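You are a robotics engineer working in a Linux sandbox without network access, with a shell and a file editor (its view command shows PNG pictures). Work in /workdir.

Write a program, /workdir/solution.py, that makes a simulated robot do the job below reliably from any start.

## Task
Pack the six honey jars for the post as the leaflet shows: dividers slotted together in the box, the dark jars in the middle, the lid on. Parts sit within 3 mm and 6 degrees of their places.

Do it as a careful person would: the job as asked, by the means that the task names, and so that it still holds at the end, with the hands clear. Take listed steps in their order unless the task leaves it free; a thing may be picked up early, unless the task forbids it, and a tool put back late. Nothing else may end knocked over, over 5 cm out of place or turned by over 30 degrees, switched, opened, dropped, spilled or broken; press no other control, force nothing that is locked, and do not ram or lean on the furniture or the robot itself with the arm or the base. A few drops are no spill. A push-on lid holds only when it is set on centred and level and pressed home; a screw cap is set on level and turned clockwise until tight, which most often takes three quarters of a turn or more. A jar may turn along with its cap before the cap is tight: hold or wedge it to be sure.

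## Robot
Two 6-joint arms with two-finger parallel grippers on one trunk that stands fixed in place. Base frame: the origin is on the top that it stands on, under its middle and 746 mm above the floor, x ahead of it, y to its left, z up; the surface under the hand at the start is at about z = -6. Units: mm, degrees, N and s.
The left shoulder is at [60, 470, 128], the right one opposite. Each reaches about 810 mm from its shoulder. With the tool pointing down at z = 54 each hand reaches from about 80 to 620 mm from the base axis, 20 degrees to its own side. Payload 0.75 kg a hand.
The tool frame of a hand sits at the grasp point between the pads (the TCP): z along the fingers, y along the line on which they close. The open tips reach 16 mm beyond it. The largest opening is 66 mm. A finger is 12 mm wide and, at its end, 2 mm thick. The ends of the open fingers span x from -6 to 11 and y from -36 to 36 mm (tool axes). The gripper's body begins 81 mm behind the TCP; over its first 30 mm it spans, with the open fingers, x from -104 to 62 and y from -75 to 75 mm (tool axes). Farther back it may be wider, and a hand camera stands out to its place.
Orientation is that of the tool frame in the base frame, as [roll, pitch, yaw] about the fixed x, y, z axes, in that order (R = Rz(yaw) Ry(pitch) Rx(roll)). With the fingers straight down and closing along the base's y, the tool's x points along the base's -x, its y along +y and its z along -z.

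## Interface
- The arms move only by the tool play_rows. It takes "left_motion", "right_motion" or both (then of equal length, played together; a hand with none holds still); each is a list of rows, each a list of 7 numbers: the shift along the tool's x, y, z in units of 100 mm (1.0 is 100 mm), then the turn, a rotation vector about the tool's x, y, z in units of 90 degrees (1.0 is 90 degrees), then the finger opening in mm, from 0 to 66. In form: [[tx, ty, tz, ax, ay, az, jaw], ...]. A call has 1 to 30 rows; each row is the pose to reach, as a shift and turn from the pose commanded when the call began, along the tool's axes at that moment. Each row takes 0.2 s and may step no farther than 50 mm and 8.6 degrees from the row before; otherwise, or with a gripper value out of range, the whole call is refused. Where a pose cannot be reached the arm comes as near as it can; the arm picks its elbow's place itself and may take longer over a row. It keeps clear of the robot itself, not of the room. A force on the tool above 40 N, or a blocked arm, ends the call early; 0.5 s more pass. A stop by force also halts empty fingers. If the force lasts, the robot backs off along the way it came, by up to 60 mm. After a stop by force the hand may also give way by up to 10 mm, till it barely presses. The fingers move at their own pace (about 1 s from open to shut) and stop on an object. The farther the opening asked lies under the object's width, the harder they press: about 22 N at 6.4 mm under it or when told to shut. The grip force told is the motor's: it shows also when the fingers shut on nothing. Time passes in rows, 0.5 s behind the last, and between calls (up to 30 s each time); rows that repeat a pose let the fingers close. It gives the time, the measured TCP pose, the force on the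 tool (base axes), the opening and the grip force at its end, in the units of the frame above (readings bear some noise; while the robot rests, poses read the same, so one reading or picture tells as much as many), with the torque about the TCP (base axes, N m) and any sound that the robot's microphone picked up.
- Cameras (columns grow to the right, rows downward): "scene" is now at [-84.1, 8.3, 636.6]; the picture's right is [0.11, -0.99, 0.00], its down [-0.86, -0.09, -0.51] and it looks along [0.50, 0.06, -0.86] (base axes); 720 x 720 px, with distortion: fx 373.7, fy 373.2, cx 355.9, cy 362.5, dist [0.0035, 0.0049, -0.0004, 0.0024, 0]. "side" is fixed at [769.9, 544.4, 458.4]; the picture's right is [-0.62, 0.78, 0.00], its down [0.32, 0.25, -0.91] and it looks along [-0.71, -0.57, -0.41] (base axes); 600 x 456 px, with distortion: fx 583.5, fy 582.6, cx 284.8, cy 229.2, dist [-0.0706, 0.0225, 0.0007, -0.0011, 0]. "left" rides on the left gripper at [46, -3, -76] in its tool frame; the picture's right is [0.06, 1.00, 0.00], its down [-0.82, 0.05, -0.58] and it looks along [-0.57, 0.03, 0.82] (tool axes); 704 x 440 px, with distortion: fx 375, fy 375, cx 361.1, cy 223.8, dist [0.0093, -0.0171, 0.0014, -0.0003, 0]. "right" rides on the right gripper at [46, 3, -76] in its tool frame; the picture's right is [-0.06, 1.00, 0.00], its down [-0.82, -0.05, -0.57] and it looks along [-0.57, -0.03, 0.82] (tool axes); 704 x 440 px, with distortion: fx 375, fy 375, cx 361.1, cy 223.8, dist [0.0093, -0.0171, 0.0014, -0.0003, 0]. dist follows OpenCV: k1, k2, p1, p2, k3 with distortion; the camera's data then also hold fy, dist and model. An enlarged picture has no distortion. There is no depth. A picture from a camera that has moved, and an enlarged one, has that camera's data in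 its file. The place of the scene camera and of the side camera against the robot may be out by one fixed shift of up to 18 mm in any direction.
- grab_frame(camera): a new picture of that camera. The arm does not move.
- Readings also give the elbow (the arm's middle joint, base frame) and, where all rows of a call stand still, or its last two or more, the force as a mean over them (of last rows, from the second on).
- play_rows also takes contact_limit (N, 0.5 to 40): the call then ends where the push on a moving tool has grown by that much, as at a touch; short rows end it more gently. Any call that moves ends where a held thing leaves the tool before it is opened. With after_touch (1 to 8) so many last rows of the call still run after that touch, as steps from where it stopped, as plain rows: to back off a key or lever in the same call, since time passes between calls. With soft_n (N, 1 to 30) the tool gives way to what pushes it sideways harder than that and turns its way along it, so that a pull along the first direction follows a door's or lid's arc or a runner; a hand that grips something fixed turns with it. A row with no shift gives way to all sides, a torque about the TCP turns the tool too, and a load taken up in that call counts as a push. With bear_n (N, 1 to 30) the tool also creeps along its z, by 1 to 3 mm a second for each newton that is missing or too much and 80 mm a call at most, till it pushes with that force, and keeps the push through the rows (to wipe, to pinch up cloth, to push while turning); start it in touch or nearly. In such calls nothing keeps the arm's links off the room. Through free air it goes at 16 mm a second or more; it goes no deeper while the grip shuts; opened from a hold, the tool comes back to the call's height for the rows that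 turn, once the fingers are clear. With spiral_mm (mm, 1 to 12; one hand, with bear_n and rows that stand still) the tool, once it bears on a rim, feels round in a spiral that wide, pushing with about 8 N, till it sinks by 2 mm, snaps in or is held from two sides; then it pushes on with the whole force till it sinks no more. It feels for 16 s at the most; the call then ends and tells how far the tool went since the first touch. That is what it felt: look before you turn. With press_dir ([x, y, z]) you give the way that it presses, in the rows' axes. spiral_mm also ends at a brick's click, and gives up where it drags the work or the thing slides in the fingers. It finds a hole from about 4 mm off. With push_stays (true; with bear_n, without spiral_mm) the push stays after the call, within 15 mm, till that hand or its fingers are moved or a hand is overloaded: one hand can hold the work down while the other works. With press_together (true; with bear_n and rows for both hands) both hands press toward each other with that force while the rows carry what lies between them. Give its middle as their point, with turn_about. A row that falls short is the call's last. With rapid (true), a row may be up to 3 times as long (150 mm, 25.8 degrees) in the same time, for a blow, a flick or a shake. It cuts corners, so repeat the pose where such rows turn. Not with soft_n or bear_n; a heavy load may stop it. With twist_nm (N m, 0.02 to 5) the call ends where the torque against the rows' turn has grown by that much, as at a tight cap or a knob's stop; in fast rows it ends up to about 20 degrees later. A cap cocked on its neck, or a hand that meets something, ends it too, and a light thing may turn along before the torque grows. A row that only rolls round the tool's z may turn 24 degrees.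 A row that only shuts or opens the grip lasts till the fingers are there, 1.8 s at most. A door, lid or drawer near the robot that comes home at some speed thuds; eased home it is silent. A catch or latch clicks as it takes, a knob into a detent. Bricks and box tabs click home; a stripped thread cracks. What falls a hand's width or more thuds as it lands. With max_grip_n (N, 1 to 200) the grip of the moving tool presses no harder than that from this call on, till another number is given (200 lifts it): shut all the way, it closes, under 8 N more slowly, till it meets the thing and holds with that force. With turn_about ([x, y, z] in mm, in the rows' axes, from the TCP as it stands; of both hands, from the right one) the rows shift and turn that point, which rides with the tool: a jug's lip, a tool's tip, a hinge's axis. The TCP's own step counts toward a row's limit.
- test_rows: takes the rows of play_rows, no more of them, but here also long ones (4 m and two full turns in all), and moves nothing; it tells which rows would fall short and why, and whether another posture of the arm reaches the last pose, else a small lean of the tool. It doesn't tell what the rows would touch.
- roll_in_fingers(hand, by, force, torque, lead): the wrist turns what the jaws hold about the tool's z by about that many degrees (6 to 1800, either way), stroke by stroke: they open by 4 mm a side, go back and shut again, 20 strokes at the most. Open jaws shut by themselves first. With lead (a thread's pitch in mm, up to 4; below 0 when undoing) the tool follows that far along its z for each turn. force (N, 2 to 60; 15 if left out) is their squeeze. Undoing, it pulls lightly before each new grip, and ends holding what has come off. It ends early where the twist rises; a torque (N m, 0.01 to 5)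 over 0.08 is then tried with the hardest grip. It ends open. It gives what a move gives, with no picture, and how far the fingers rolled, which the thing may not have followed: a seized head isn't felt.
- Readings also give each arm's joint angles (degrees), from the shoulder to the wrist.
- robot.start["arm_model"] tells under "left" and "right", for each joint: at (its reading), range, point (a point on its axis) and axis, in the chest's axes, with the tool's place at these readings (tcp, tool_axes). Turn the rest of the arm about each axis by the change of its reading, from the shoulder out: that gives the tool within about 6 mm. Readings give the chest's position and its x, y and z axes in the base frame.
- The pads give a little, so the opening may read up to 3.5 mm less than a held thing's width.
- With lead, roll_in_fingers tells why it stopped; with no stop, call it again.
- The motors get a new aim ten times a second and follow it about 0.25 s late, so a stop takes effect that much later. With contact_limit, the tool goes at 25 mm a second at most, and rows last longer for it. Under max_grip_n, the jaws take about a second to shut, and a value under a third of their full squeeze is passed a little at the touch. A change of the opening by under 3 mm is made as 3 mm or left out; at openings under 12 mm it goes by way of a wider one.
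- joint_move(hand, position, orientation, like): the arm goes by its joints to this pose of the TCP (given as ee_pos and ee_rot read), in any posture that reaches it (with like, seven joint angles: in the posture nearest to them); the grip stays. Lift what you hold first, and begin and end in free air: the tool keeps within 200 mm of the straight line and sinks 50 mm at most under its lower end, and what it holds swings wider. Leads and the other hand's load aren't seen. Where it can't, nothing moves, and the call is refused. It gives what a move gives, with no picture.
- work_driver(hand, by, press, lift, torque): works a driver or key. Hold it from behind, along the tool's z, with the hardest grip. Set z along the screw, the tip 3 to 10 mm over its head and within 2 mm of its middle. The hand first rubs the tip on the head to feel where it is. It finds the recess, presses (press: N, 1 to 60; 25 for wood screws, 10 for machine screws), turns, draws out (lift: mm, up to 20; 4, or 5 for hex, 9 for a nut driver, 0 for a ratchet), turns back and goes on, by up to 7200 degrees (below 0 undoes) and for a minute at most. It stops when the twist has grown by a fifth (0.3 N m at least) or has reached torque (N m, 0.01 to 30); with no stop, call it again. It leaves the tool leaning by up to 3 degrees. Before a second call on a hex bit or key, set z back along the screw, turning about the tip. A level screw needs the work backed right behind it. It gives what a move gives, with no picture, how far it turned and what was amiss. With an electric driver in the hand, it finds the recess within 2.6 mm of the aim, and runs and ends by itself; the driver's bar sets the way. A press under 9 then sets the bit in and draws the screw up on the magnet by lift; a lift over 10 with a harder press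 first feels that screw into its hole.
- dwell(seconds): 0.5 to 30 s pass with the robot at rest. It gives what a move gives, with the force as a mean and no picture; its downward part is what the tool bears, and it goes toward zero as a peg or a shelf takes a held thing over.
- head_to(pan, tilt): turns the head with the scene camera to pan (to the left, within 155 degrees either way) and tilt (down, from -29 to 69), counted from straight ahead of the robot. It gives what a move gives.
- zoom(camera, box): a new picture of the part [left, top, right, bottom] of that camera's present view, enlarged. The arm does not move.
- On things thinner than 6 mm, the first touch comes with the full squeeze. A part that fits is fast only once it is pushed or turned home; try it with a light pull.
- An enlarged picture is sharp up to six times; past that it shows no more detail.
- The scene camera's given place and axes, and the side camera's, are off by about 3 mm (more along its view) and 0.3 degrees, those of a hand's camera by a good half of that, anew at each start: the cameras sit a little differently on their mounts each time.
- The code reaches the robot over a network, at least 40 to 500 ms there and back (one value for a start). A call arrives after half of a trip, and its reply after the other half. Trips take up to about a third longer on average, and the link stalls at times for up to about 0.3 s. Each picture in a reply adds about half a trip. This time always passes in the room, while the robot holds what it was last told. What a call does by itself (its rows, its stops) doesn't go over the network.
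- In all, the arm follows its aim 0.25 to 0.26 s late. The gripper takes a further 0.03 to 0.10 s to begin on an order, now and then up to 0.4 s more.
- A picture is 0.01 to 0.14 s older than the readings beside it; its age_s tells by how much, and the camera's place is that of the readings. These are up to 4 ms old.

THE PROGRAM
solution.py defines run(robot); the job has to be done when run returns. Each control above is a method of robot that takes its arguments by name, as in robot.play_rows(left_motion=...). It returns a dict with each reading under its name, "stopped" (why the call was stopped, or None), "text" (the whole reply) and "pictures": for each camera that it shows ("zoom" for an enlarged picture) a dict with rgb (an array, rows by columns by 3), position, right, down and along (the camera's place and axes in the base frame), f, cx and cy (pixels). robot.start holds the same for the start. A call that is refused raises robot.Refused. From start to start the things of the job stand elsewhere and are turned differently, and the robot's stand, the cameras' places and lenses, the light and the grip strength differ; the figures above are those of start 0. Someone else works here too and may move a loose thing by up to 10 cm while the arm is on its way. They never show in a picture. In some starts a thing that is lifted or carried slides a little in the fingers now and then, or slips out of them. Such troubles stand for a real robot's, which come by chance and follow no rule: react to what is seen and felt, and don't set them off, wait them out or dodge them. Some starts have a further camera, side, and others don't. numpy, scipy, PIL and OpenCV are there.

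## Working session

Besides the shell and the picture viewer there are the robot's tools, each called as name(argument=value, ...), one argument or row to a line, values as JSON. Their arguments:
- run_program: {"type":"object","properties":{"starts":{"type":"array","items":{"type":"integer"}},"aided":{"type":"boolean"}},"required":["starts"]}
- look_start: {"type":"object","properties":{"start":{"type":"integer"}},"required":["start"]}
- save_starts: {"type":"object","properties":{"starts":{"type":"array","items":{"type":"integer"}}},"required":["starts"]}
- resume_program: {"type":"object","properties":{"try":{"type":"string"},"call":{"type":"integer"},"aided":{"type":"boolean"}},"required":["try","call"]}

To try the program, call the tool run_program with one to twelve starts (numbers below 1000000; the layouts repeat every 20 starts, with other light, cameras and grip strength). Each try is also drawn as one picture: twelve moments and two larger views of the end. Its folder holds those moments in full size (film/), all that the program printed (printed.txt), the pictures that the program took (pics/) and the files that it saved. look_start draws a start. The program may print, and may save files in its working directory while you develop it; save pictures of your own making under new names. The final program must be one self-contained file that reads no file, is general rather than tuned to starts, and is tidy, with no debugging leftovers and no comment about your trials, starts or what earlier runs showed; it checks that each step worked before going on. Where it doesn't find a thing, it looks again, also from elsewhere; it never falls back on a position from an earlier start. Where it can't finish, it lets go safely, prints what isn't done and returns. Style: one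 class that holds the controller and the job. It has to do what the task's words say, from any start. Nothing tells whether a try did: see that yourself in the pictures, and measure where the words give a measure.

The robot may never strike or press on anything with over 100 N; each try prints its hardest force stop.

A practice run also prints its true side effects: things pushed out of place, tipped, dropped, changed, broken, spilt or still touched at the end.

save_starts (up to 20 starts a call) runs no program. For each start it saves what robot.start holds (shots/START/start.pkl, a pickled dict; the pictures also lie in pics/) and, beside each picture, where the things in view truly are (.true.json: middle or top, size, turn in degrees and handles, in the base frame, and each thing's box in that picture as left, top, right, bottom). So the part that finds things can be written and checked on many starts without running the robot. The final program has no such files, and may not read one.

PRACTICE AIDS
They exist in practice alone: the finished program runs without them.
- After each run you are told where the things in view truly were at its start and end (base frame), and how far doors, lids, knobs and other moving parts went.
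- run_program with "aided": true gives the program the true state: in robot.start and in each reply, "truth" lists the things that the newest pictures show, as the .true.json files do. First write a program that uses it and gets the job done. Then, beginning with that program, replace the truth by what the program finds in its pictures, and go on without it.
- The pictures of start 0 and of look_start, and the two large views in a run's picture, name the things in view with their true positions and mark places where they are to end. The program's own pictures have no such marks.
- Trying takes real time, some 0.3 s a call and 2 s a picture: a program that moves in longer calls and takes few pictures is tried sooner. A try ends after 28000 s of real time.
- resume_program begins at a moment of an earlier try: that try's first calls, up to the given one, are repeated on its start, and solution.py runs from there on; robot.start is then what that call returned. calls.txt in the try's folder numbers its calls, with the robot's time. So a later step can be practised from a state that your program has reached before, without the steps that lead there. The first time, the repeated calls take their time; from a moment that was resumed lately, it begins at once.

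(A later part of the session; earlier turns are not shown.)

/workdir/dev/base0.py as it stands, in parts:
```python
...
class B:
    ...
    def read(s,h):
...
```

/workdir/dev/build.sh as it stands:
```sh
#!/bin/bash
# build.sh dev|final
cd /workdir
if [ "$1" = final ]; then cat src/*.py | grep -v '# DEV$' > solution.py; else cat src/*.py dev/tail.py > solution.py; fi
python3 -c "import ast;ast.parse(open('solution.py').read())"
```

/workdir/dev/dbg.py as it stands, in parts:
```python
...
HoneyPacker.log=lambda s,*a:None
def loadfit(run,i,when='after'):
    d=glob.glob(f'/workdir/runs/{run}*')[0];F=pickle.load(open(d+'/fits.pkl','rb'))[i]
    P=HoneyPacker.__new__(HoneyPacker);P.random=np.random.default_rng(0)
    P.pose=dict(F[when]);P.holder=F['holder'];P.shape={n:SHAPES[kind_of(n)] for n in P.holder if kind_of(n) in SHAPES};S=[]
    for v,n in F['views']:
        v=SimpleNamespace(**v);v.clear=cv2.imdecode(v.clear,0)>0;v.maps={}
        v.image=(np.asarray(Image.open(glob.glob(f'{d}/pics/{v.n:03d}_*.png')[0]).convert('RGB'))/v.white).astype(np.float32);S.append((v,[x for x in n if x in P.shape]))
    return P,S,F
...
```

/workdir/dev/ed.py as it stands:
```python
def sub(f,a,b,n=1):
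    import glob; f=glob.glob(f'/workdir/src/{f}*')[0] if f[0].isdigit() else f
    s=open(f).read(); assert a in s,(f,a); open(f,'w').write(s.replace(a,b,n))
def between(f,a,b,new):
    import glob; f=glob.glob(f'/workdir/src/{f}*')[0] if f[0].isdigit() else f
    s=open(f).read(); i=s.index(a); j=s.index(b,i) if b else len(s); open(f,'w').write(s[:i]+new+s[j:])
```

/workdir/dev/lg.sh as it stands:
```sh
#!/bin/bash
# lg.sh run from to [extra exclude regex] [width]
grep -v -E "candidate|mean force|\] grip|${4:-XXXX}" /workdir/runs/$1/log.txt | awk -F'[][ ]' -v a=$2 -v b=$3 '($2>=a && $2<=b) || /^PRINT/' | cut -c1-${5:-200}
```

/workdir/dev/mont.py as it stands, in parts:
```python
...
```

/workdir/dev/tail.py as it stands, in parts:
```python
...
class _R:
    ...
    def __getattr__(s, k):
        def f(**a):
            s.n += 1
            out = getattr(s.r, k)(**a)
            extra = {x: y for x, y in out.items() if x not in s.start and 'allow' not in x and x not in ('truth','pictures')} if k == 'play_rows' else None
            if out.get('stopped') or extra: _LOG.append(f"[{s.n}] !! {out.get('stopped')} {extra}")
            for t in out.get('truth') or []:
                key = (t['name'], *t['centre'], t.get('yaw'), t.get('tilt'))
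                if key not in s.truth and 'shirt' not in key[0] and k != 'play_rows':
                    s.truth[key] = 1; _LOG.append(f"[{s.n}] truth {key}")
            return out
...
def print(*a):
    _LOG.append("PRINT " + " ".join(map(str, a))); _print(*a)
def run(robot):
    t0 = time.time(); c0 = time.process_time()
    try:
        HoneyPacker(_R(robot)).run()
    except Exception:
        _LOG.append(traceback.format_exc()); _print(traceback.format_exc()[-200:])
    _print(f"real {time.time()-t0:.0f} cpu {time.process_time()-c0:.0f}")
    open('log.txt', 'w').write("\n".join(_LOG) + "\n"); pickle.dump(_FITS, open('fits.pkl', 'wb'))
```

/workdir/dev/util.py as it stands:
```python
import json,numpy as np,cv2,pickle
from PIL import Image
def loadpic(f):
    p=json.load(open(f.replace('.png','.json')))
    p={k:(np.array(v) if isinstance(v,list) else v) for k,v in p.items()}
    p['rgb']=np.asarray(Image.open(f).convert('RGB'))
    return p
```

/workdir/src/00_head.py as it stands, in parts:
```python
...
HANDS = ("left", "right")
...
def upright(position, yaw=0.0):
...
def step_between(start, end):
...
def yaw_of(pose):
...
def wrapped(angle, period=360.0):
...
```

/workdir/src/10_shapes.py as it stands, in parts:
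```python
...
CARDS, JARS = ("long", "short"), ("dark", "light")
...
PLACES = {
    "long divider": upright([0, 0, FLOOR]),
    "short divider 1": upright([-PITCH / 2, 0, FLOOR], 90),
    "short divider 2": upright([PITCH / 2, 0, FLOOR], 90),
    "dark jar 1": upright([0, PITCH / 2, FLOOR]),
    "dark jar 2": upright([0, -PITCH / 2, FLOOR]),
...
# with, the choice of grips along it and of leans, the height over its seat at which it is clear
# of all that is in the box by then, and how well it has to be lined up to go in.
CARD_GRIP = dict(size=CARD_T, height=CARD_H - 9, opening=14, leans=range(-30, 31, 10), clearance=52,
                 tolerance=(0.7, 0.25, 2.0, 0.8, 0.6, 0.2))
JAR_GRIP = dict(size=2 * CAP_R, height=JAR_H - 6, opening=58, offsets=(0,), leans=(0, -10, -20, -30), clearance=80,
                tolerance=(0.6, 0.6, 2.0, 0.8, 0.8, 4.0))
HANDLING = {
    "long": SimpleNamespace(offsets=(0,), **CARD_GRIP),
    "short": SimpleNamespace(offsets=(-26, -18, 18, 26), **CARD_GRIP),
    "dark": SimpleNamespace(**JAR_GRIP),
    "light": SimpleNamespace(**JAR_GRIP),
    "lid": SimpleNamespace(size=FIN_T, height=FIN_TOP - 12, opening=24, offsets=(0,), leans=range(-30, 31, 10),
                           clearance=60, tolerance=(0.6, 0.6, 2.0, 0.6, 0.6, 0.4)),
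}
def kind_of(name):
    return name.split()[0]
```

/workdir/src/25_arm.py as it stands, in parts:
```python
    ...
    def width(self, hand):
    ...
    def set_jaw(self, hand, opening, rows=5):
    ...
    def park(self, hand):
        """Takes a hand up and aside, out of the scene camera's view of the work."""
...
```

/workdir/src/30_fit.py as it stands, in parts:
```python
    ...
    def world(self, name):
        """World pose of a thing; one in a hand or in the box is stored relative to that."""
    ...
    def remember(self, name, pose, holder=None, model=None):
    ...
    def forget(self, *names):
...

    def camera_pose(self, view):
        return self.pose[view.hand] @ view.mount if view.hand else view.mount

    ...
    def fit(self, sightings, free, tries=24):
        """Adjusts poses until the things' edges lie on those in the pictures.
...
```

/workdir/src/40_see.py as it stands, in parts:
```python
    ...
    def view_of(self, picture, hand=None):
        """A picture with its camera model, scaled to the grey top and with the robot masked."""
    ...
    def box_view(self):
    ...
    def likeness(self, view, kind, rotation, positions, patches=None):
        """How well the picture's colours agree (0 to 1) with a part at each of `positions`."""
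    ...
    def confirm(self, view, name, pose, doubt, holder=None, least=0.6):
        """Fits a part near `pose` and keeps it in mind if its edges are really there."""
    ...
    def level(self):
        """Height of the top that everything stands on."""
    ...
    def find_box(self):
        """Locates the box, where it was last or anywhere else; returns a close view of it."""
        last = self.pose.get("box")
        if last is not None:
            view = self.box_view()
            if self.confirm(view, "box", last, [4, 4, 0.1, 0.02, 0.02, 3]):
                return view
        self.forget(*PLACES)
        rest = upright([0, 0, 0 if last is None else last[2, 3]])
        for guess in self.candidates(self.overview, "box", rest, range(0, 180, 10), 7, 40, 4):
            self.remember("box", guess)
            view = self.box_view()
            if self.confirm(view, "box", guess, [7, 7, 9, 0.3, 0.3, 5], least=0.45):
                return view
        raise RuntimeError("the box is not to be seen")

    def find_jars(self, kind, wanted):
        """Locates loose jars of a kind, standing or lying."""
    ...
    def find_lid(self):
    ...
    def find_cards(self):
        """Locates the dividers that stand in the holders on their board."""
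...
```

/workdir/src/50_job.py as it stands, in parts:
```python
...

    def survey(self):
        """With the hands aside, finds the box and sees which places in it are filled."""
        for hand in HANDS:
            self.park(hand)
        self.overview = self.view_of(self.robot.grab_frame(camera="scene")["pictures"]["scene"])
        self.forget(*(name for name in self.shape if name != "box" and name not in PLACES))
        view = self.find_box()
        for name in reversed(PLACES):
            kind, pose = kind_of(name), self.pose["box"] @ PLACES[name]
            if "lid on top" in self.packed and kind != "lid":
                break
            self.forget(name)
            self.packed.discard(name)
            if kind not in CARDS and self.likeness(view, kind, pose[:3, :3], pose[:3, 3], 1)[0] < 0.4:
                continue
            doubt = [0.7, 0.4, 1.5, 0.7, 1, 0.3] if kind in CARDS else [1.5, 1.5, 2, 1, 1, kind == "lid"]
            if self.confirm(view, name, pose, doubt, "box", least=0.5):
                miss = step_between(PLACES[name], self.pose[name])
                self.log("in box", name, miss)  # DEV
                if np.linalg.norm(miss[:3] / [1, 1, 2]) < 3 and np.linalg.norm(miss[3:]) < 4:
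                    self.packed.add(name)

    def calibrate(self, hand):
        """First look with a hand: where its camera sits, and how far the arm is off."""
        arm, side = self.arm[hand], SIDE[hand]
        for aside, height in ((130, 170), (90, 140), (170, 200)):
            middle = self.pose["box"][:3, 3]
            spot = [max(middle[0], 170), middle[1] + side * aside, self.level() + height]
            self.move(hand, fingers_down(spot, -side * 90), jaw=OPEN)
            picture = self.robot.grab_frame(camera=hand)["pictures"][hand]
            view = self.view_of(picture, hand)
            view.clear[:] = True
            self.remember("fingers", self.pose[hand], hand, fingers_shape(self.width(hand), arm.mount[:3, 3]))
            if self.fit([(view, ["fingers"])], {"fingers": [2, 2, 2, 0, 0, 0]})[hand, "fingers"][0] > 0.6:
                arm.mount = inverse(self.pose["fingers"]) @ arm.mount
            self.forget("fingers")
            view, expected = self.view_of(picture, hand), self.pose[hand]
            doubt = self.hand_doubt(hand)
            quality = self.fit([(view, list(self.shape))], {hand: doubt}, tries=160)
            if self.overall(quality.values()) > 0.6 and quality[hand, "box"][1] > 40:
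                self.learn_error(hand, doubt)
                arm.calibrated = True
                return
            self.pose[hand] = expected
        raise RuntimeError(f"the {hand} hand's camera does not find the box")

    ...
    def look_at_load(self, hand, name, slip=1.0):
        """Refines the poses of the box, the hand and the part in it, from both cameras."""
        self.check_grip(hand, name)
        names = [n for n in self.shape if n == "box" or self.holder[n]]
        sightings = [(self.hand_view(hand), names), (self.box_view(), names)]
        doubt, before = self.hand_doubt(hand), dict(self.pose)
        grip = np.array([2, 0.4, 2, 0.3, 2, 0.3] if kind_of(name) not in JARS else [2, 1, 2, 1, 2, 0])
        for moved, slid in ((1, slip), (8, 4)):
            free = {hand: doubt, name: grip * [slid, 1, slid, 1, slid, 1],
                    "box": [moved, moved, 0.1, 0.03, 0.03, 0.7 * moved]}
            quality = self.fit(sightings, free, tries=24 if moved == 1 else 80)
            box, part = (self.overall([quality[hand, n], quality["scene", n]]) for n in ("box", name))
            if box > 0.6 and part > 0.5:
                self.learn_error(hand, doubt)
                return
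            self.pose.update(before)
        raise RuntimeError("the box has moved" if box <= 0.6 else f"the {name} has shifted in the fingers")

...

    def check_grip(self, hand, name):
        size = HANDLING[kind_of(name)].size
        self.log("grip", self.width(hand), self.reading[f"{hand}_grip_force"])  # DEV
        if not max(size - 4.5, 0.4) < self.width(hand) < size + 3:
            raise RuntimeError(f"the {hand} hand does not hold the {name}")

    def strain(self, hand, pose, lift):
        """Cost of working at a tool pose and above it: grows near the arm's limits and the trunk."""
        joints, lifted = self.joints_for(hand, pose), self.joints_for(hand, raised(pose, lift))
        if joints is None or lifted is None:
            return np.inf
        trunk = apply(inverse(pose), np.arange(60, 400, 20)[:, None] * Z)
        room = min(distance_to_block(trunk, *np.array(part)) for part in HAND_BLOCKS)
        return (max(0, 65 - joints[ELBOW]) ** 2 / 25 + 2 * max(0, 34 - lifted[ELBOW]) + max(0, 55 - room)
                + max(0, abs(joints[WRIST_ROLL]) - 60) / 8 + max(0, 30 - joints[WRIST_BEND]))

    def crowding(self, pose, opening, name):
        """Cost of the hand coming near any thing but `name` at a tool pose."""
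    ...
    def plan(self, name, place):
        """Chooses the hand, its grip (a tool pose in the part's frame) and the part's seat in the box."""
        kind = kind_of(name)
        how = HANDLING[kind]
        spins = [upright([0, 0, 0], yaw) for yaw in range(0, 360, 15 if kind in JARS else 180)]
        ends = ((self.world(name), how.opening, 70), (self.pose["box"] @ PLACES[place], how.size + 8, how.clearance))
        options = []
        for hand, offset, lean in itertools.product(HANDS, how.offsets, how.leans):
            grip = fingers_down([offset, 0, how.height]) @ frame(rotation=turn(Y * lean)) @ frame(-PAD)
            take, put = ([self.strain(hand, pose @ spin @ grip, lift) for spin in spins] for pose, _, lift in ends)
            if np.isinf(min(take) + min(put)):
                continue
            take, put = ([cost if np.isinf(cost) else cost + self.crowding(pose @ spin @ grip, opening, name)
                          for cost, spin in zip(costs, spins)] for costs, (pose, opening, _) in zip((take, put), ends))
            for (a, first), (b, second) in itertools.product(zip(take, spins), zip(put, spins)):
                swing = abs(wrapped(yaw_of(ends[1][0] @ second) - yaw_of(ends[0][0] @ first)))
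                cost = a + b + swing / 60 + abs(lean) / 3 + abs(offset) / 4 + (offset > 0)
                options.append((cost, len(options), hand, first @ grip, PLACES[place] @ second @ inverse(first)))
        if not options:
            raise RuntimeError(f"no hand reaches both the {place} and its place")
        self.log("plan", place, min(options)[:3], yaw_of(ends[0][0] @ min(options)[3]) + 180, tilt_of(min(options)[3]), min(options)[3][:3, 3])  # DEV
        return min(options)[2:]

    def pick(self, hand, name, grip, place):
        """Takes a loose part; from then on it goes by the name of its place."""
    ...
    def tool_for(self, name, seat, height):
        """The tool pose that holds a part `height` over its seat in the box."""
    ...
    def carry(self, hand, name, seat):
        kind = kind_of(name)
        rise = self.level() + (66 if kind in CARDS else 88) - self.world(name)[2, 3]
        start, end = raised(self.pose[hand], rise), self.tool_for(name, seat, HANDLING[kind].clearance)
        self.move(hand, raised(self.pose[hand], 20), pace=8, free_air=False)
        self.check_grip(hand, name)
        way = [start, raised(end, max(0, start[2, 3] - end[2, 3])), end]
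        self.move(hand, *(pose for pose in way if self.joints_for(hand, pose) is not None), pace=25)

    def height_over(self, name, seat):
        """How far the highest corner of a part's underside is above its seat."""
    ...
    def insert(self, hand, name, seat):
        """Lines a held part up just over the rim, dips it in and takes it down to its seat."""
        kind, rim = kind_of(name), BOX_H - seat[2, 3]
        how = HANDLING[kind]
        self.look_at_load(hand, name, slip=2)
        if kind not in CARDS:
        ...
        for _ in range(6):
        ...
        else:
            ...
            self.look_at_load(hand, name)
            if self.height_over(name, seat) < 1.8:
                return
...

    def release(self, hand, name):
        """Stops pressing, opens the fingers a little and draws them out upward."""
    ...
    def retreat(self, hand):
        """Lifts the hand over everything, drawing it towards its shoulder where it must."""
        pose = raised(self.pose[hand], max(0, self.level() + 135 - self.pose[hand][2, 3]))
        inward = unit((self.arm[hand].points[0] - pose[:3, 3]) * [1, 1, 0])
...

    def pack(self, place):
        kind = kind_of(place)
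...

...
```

```bash
cd /workdir; for s in 2 7; do dev/lg.sh 010_start$s 0 500 "joints|fit#|truth|in box" 110 | awk '/settle/{n++;next} {if(n)printf("(settle x%d) ",n); n=0; print}' | grep -v plan | awk '/=====/{printf("\n%s",$0);next} {gsub(/\] \[[^]]*\]$/,"]"); printf(" %s",$0)}' | sed -E 's/\[[0-9]+ [0-9]+\] miss//g'; echo; done
```

```text
[6 8] ===== long divider (settle x6)  [-0.19 -1.18 42.01 -0.37 -0.17 0.09]  [-0.72 0.52 29.49 0.93 -0.08 0.04]  [-0.76 0.15 4.89 0.43 0.13 -0.12]  [-0.08 0.36 0.17 0.83 -0.23 0.04]
[41 48] ===== short divider 1 (settle x6)  [ 0.78 0.1 39.55 0.05 -0.02 -0.17]  [-0.62 0.38 30.72 -0.08 0.69 -0.03]  [ 0.08 0.26 6.26 0.02 0.07 -0.04]  [-0.63 -0. 0.77 -0.06 0.36 0.02]
[73 83] ===== short divider 2 (settle x11)  [ 1.46 -0.03 40. 0.3 -0.02 0.05]  [-0.05 -0.04 30.42 0.16 0.85 0.08]  [-0.37 -0.15 4.04 -0.04 0.19 -0.04]  [-0.93 0.23 0.39 0.02 0.43 -0.23]
[110 124] ===== dark jar 1 (settle x6)  [ 0.05 1.2 40.49 0.15 0.35 0.14]  [-0.17 -0.47 30.19 -1. 0.51 0.1 ] (settle x4)  [-0.44 1.07 3.64 0.46 -0.29 -0.29]  [-0.38 0.37 0.62 0.36 -0.39 -0.26]
[149 168] ===== dark jar 2 (settle x7)  [-0.15 0.56 38.61 -0.12 -0.33 -0.04]  [-0.36 -0.21 30.96 -0.98 -0.13 -0.05] (settle x4)  [ 0.77 1.07 4.46 0.86 -0.44 -0.33]  [ 0.24 0.36 -1.04 0.72 -0.38 -0.37]
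[186 207] ===== light jar 1 (settle x7)  [ 0.24 0.4 38.47 0.05 0.02 0.09]  [-0.14 -0.73 29.11 -0.78 0.31 0.1 ] (settle x4)  [-0.07 0.36 3.44 0.28 -0.15 0.1 ]  [ 0.69 -0.83 0.2 0.01 -0.4 0.34]
[222 247] ===== light jar 2 (settle x8)  [ 0.76 1.04 39.05 -0.32 -0.37 0.04]  [ 0.77 0.74 32.07 -0.93 -0.28 0.04] (settle x1)  [ 0.1 0.37 2.33 -0.08 -0.82 0.13]  [-0.11 0.67 -0.07 -0.19 -0.6 0.14]
[256 284] ===== light jar 3 (settle x6)  [ 0.14 1.41 41.22 0.22 0.16 0.01]  [-0.03 0.54 31.75 -0.73 0.29 0.03] (settle x2)  [ 0.28 1.03 4.68 0.45 -0.4 0.22]  [ 1.37 0.34 -0.25 -0.04 -1.52 0.23]
[289 321] ===== light jar 4 (settle x12)  [ 0.29 0.23 38.86 -0.06 -0.22 -0.41]  [ 0.08 -1.4 31.12 -0.97 0. -0.18] (settle x3)  [ 0.27 1.63 4. 0.69 -0.08 0.03]  [-0.18 -0.3 -0.59 0.05 -0.02 0.08]
[329 363] ===== lid on top (settle x8)  [-0.37 1.21 19.4 -0.05 0.17 -0.14]  [ 0.34 -0.47 10.64 -0.91 0. -0.21] (settle x3)  [ 0.4 0.81 4.21 0.18 -0.23 0.13]  [ 0.9 -0.01 -0.03 -0.12 0.04 0.06] PRINT DONE

[6 9] ===== long divider (settle x14)  [-0.99 -0.31 40.62 0.18 0.22 0.21]  [ 0.89 0.52 29.18 0.66 -0.78 0. ]  [ 0.24 0.22 2.18 0.22 -0.02 0.12]  [ 0.09 0.13 0.24 0.41 0.08 -0.09]
[51 84] ===== short divider 1 (settle x13)  [ 0.46 0.66 38.9 0.22 0.02 -0.01]  [ 0.81 -0.86 32.36 -0.41 -0.5 -0.07]  [-0.25 0.72 6.06 0.18 0.07 0.05]  [ 0.74 -0.5 0.64 -0.53 -0.68 -0.18]
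[92 149] ===== short divider 2 (settle x19)  [ 0.29 -0.95 39.71 -0.24 -0.25 0.09]  [-0.33 0.43 31.51 0.65 -0.19 -0.02]  [ 0.62 -0.4 5.38 0.03 0.11 0.12]  [0.1 0.42 0.43 0.55 0.18 0.12]
[138 218] ===== dark jar 1 (settle x7)  [ 0.23 1.17 39.56 -0.02 0.24 0.03]  [-0.1 -0.8 29.64 -1.16 0.75 0.07] (settle x3)  [ 0.89 1.22 4.5 0.46 -0.06 -0.53]  [ 0.57 0.4 0.65 0.12 0.05 -0.54]
[176 275] ===== dark jar 2 (settle x10)  [ 0.25 0.66 39.13 0.32 -0.13 0.43]  [-0.83 -0.57 30.58 -0.41 0.52 0.4 ] (settle x4)  [ 0.59 1.38 3.58 0.69 -0.12 -0.21]  [-0.2 0.73 0.37 0.42 0.45 -0.13]
[217 334] ===== light jar 1 (settle x8)  [ 0.71 0.17 40.03 0.05 0.23 -0.46]  [ 0.29 -0.83 32.95 -0.54 0.48 -0.41] (settle x3)  [ 0.53 0.27 2.04 0.34 -0.49 -0.19]  [ 0.81 0.18 -0.02 0.17 -0.35 -0.22]
[253 388] ===== light jar 2 (settle x10)  [ 0.49 0.73 39.18 0.09 -0.04 -0.11]  [-0.88 -0.6 31.96 -0.45 0.3 0.21] (settle x3)  [-0.14 0.36 3.62 0.33 0.28 0.21]  [-0.14 -0.64 0.34 -0.23 0.04 0.27]
[292 445] ===== light jar 3 (settle x8)  [ 0.49 1.03 38.61 0.46 -0.17 -0.01]  [-0.7 -1.05 30.88 -0.62 0.39 -0.09] (settle x4)  [ 0.86 0.37 2.97 0.03 0.04 -0.1 ]  [ 0.34 -0.33 0.5 -0.37 0.25 -0.12]
[329 499] ===== light jar 4 (settle x10)  [ 0.68 1.12 39.58 -0.05 -0.17 0.25]  [-0.67 -0.47 30.42 -1.1 0.6 0.25] (settle x7)  [-0.09 1.06 4.33 -0.09 -0.44 0.04]  [-0.54 0.12 0.26 -0.4 -0.17 0.05]
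[371 560] ===== lid on top (settle x5)  [-0.22 -0.67 19.97 -0.03 -0.14 0.1 ]  [ 1. 0.48 9.33 0.48 -0.96 0.07] (settle x3)  [-0.96 -0.39 3.8 0.04 -0.09 -0.1 ]  [-0.62 0. 0.29 0.17 -0.32 -0.16] PRINT DONE
```

```bash
cd /workdir; python3 dev/dbg.py 010_start0 1 46 49
```

```text
Traceback (most recent call last):
  File "/workdir/dev/dbg.py", line 61, in <module>
    P,S,F=loadfit(sys.argv[1],int(i));ims+=[overlay(P,v,n) for v,n in S]
          ~~~~~~~^^^^^^^^^^^^^^^^^^^^
  File "/workdir/dev/dbg.py", line 56, in loadfit
    v.image=(np.asarray(Image.open(glob.glob(f'{d}/pics/{v.n:03d}_*.png')[0]).convert('RGB'))/v.white).astype(np.float32);S.append((v,[x for x in n if x in P.shape]))
                                   ~~~~~~~~~~~~~~~~~~~~~~~~~~~~~~~~~~~~~~^^^
IndexError: list index out of range
```

View /workdir/pics/m1.png

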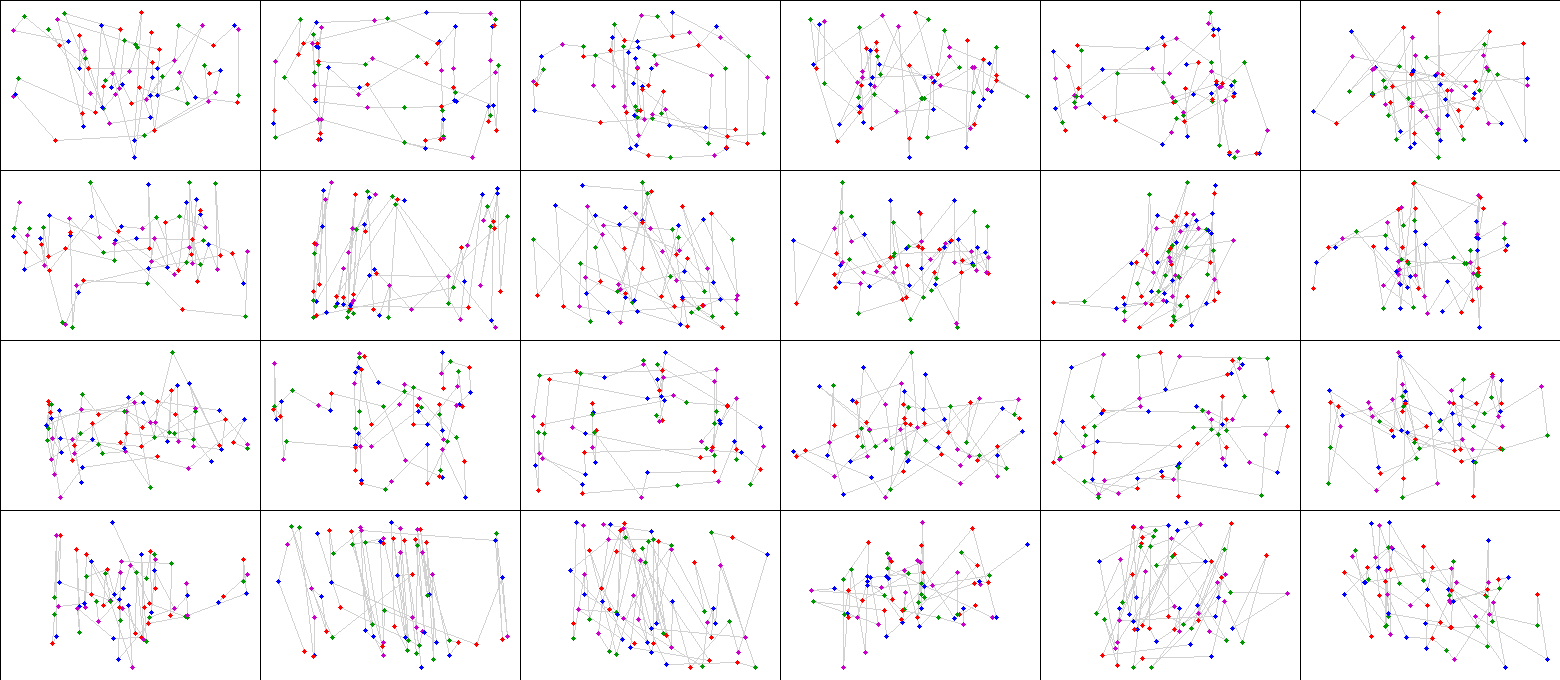

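```bash
cd /workdir; ls runs/010_start0/pics | grep png | tr '\n' ' '; grep -c -E "zoom|grab" runs/010_start0/calls.txt;  ls runs/010_start2/pics | grep -c png; grep -c -E "zoom|grab" runs/010_start2/calls.txt; du -sh runs/010*; df -h /workdir | tail -1
```

```text
000_left.png 000_right.png 000_scene.png 000_side.png 006_scene.png 007_zoom.png 008_zoom.png 009_zoom.png 012_left.png 014_left.png 016_left.png 023_left.png 024_zoom.png 026_left.png 027_zoom.png 032_left.png 033_zoom.png 036_left.png 037_zoom.png 045_scene.png 046_zoom.png 047_zoom.png 048_zoom.png 051_left.png 053_left.png 061_left.png 062_zoom.png 064_left.png 065_zoom.png 070_left.png 071_zoom.png 075_left.png 076_zoom.png 083_scene.png 084_zoom.png 085_zoom.png 086_zoom.png 089_left.png 091_left.png 101_left.png 102_zoom.png 104_left.png 105_zoom.png 117_left.png 118_zoom.png 122_left.png 123_zoom.png 126_left.png 127_zoom.png 131_left.png 132_zoom.png 47
158
154
29M	runs/010_start0
77M	runs/010_start2
79M	runs/010_start7
/dev/vda        252G  2.0G   80G   3% /
```

```bash
cd /workdir; python3 - <<'E'
exec(open('dev/ed.py').read())
sub('dev/dbg.py',"glob.glob(f'{d}/pics/{v.n:03d}_*.png')[0]","picfile(d,v.n)")
sub('dev/dbg.py',"def loadfit","""def picfile(d,n):
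    calls=[int(l.split()[0]) for l in open(d+'/calls.txt') if l.split()[-1] in('zoom','grab_frame')]
    fs=sorted(glob.glob(d+'/pics/*.png'),key=lambda f:int(f.split('/')[-1].split('_')[0]))
    return fs[len(fs)-len(calls)+calls.index(n)]
def loadfit""")
E
python3 dev/dbg.py 010_start0 0.9 46 49
```

```text
(no output)
```

View /workdir/pics/m1.png

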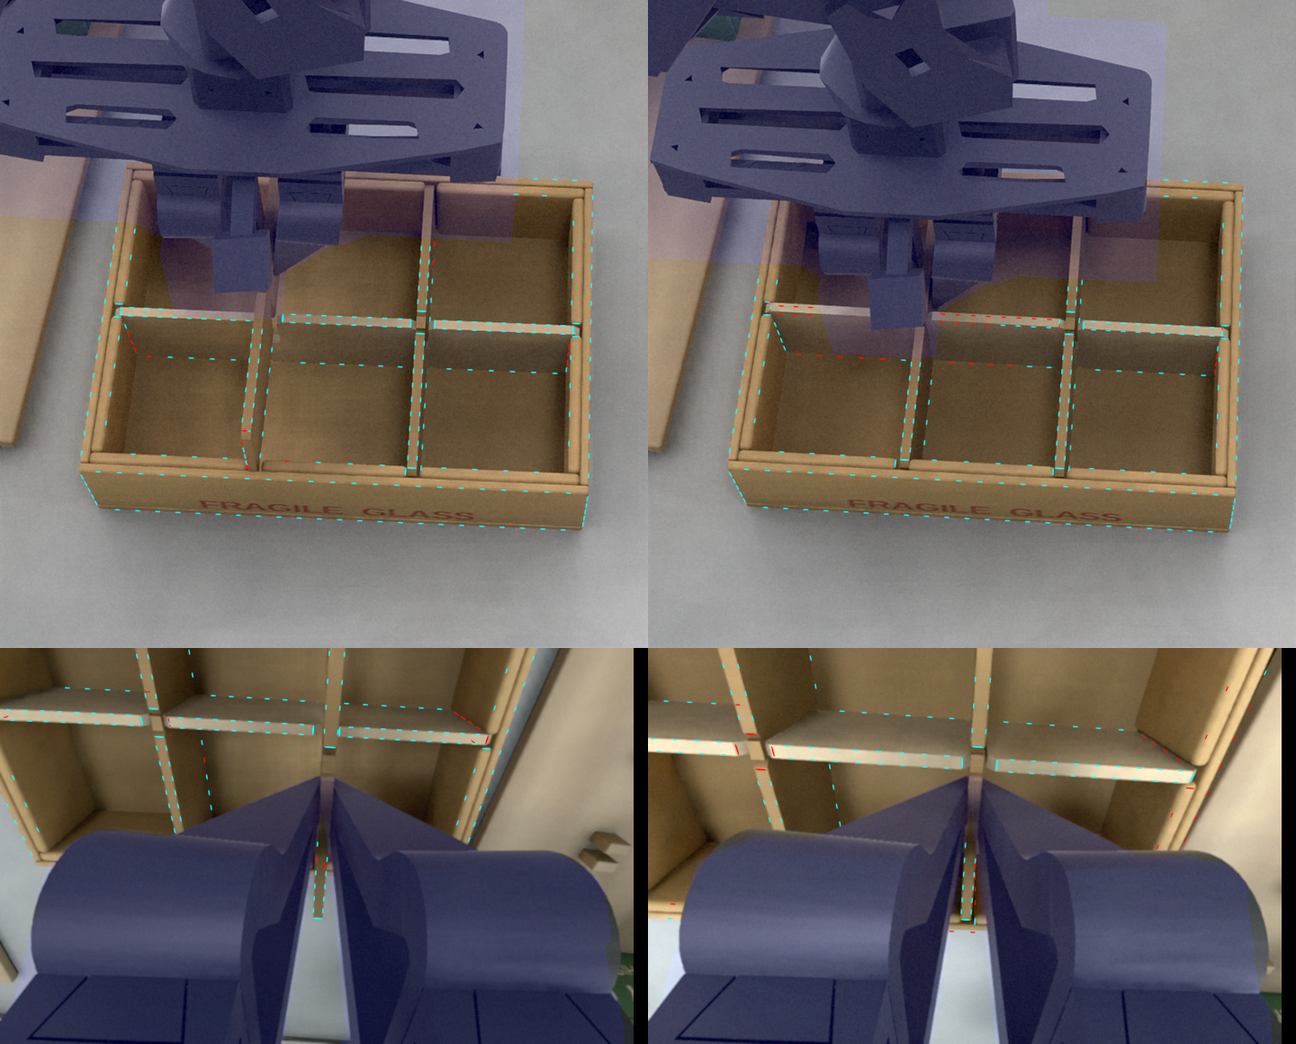

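```bash
cd /workdir; python3 - <<'E'
exec(open('dev/ed.py').read())
sub('30','''    def camera_pose(self, view):''','''    def held_by(self, holder):
        return [name for name in self.holder if self.holder[name] == holder]

    def camera_pose(self, view):''')
sub('40','self.forget(*PLACES)','self.forget(*self.held_by("box"))')
sub('40','''        if last is not None:
            view = self.box_view()
            if self.confirm(view, "box", last, [4, 4, 0.1, 0.02, 0.02, 3]):
                return view
        self.forget(*self.held_by("box"))
''','''        if last is not None:
            view = self.box_view()
            if self.confirm(view, "box", last, [4, 4, 0.1, 0.02, 0.02, 3]):
                return view
''')
sub('40','''            self.remember("box", guess)
            view = self.box_view()
            if self.confirm(view, "box", guess, [7, 7, 9, 0.3, 0.3, 5], least=0.45):
                return view
''','''            doubt = [7, 7, 9, 0.3, 0.3, 5]
            if last is not None:
                shift = step_between(last, guess)[:3] * [1, 1, 0]
                guess, doubt = last @ upright(shift, wrapped(yaw_of(guess) - yaw_of(last), 180)), [7, 7, 0.5, 0.1, 0.1, 5]
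            self.remember("box", guess)
            view = self.box_view()
            if self.confirm(view, "box", guess, doubt, least=0.45):
                return view
        if last is not None:
            self.remember("box", last)
''')
between('50','    def survey(','    def calibrate','''    def survey(self):
        """With the hands aside, finds the box and sees which places in it are filled."""
        self.overview = self.view_of(self.robot.grab_frame(camera="scene")["pictures"]["scene"])
        self.forget(*(name for name in self.held_by(None) if name != "box"))
        view = self.find_box()
        for name in reversed(PLACES):
            kind, pose = kind_of(name), self.pose["box"] @ PLACES[name]
            if self.holder.get(name) in HANDS or ("lid on top" in self.packed and kind != "lid"):
                continue
            if kind in CARDS and name in self.packed and any(kind_of(n) in JARS for n in self.packed):
                continue
            self.forget(name)
            self.packed.discard(name)
            if kind not in CARDS and self.likeness(view, kind, pose[:3, :3], pose[:3, 3], 1)[0] < 0.4:
                continue
            doubt = [0.7, 0.4, 1.5, 0.7, 1, 0.3] if kind in CARDS else [1.5, 1.5, 2, 1, 1, kind == "lid"]
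            if self.confirm(view, name, pose, doubt, "box", least=0.5):
                miss = step_between(PLACES[name], self.pose[name])
                self.log("in box", name, miss)  # DEV
                if abs(miss[2]) < 5 and np.linalg.norm(miss[3:]) < 4:
                    self.remember(name, pose, "box")
                    self.fit([(view, [name])], {name: HANDLING[kind].play})
                    self.packed.add(name)

''')
sub('50','''                    "box": [moved, moved, 0.1, 0.03, 0.03, 0.7 * moved]}
''','''                    "box": [moved, moved, 0.1, 0.03, 0.03, 0.7 * moved],
                    **{n: HANDLING[kind_of(n)].play for n in self.held_by("box")}}
''')
sub('10','tolerance=(0.7, 0.25, 2.0, 0.8, 0.6, 0.2))','tolerance=(0.7, 0.25, 2.0, 0.8, 0.6, 0.2), play=(0.5, 0.5, 0.1, 0.5, 0.05, 0.3))')
sub('10','tolerance=(0.6, 0.6, 2.0, 0.8, 0.8, 4.0))','tolerance=(0.6, 0.6, 2.0, 0.8, 0.8, 4.0), play=(0.7, 0.7, 0.2, 0.1, 0.1, 0))')
sub('10','tolerance=(0.6, 0.6, 2.0, 0.6, 0.6, 0.4))','tolerance=(0.6, 0.6, 2.0, 0.6, 0.6, 0.4), play=(1, 1, 0.5, 0.2, 0.2, 1))')
sub('10','and how well it has to be lined up to go in.','how well it has to be lined up to go in, and its play there.')
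between('50','    def check_grip(','    def strain','''    def holds(self, hand, name):
        size = HANDLING[kind_of(name)].size
        self.log("grip", self.width(hand), self.reading[f"{hand}_grip_force"])  # DEV
        return max(size - 4.5, 0.6) < self.width(hand) < size + 3

    def check_grip(self, hand, name):
        if not self.holds(hand, name):
            raise RuntimeError(f"the {hand} hand does not hold the {name}")

''')
sub('50','if self.height_over(name, seat) < 1.8:','if self.height_over(name, seat) < 1.5 + push / 8:')
between('50','    def pack(','\n\ndef run(robot)','''    def clear_hands(self):
        """Brings both hands aside, whatever they were doing; a part that is held stays held."""
        for hand in HANDS:
            self.forget(*(name for name in self.held_by(hand) if not self.holds(hand, name)))
            if not self.held_by(hand) and self.arm[hand].jaw == 0:
                self.set_jaw(hand, self.width(hand) + 10)
            if "box" in self.pose and self.pose[hand][2, 3] < self.level() + 130 + 20 * len(self.held_by(hand)):
                self.retreat(hand)
            self.park(hand)

    def fetch(self, place):
        """Finds and picks up the part for a place; returns the hand and the part's seat."""
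        kind = kind_of(place)
        if kind in JARS:
            names = [name for jar in JARS for name in self.find_jars(
                jar, sum(kind_of(p) == jar and p not in self.packed for p in PLACES))]
        else:
            names = self.find_lid() + self.find_cards()
        names = [name for name in names if kind_of(name) == kind]
        if not names:
            raise RuntimeError(f"the {place} is not to be seen")
        hand, grip, seat = self.plan(names[0], place)
        if not self.arm[hand].calibrated:
            self.calibrate(hand)
            hand, grip, seat = self.plan(names[0], place)
        self.pick(hand, names[0], grip, place)
        return hand, seat

    def pack(self, place):
        hand = self.holder.get(place)
        if hand in HANDS:
            seats = [PLACES[place] @ spin for spin in symmetries(place)]
            seat = min(seats, key=lambda s: self.strain(hand, self.tool_for(place, s, 0), 60)
                       + self.crowding(self.tool_for(place, s, 0), self.width(hand) + 9, place))
        else:
            hand, seat = self.fetch(place)
        self.carry(hand, place, seat)
        self.insert(hand, place, seat)
        self.release(hand, place)

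    def run(self):
        setbacks = 0
        for _ in range(30):
            try:
                self.clear_hands()
                self.survey()
                missing = [place for place in PLACES if place not in self.packed]
                if not missing:
                    print("The jars are packed and the lid is on.")
                    return
                self.log("=====", missing[0])  # DEV
                self.pack((self.held_by("left") + self.held_by("right") + missing)[0])
                setbacks = 0
            except (RuntimeError, self.robot.Refused) as trouble:
                print(f"Setback: {trouble}")
                setbacks += 1
                if setbacks == 3:
                    break
        print("Not done:", ", ".join(place for place in PLACES if place not in self.packed))
''')
sub('50','spins = [upright([0, 0, 0], yaw) for yaw in range(0, 360, 15 if kind in JARS else 180)]','spins = symmetries(name)')
sub('10','''    return name.split()[0]
''','''    return name.split()[0]


def symmetries(name):
    return [upright([0, 0, 0], yaw) for yaw in range(0, 360, 15 if kind_of(name) in JARS else 180)]
''')
sub('50','max(0, self.level() + 135 - self.pose[hand][2, 3])','max(0, self.level() + 135 + 25 * len(self.held_by(hand)) - self.pose[hand][2, 3])')
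sub('50','''        rise = self.level() + (66 if kind in CARDS else 88) - self.world(name)[2, 3]
''','''        rise = max(20, self.level() + (66 if kind in CARDS else 88) - self.world(name)[2, 3])
''')
sub('dev/tail.py',"if x not in s.start and 'allow' not in x","if x not in s.start and 'allow' not in x and 'mean' not in x")
E
dev/build.sh dev
```

```text
(no output)
```

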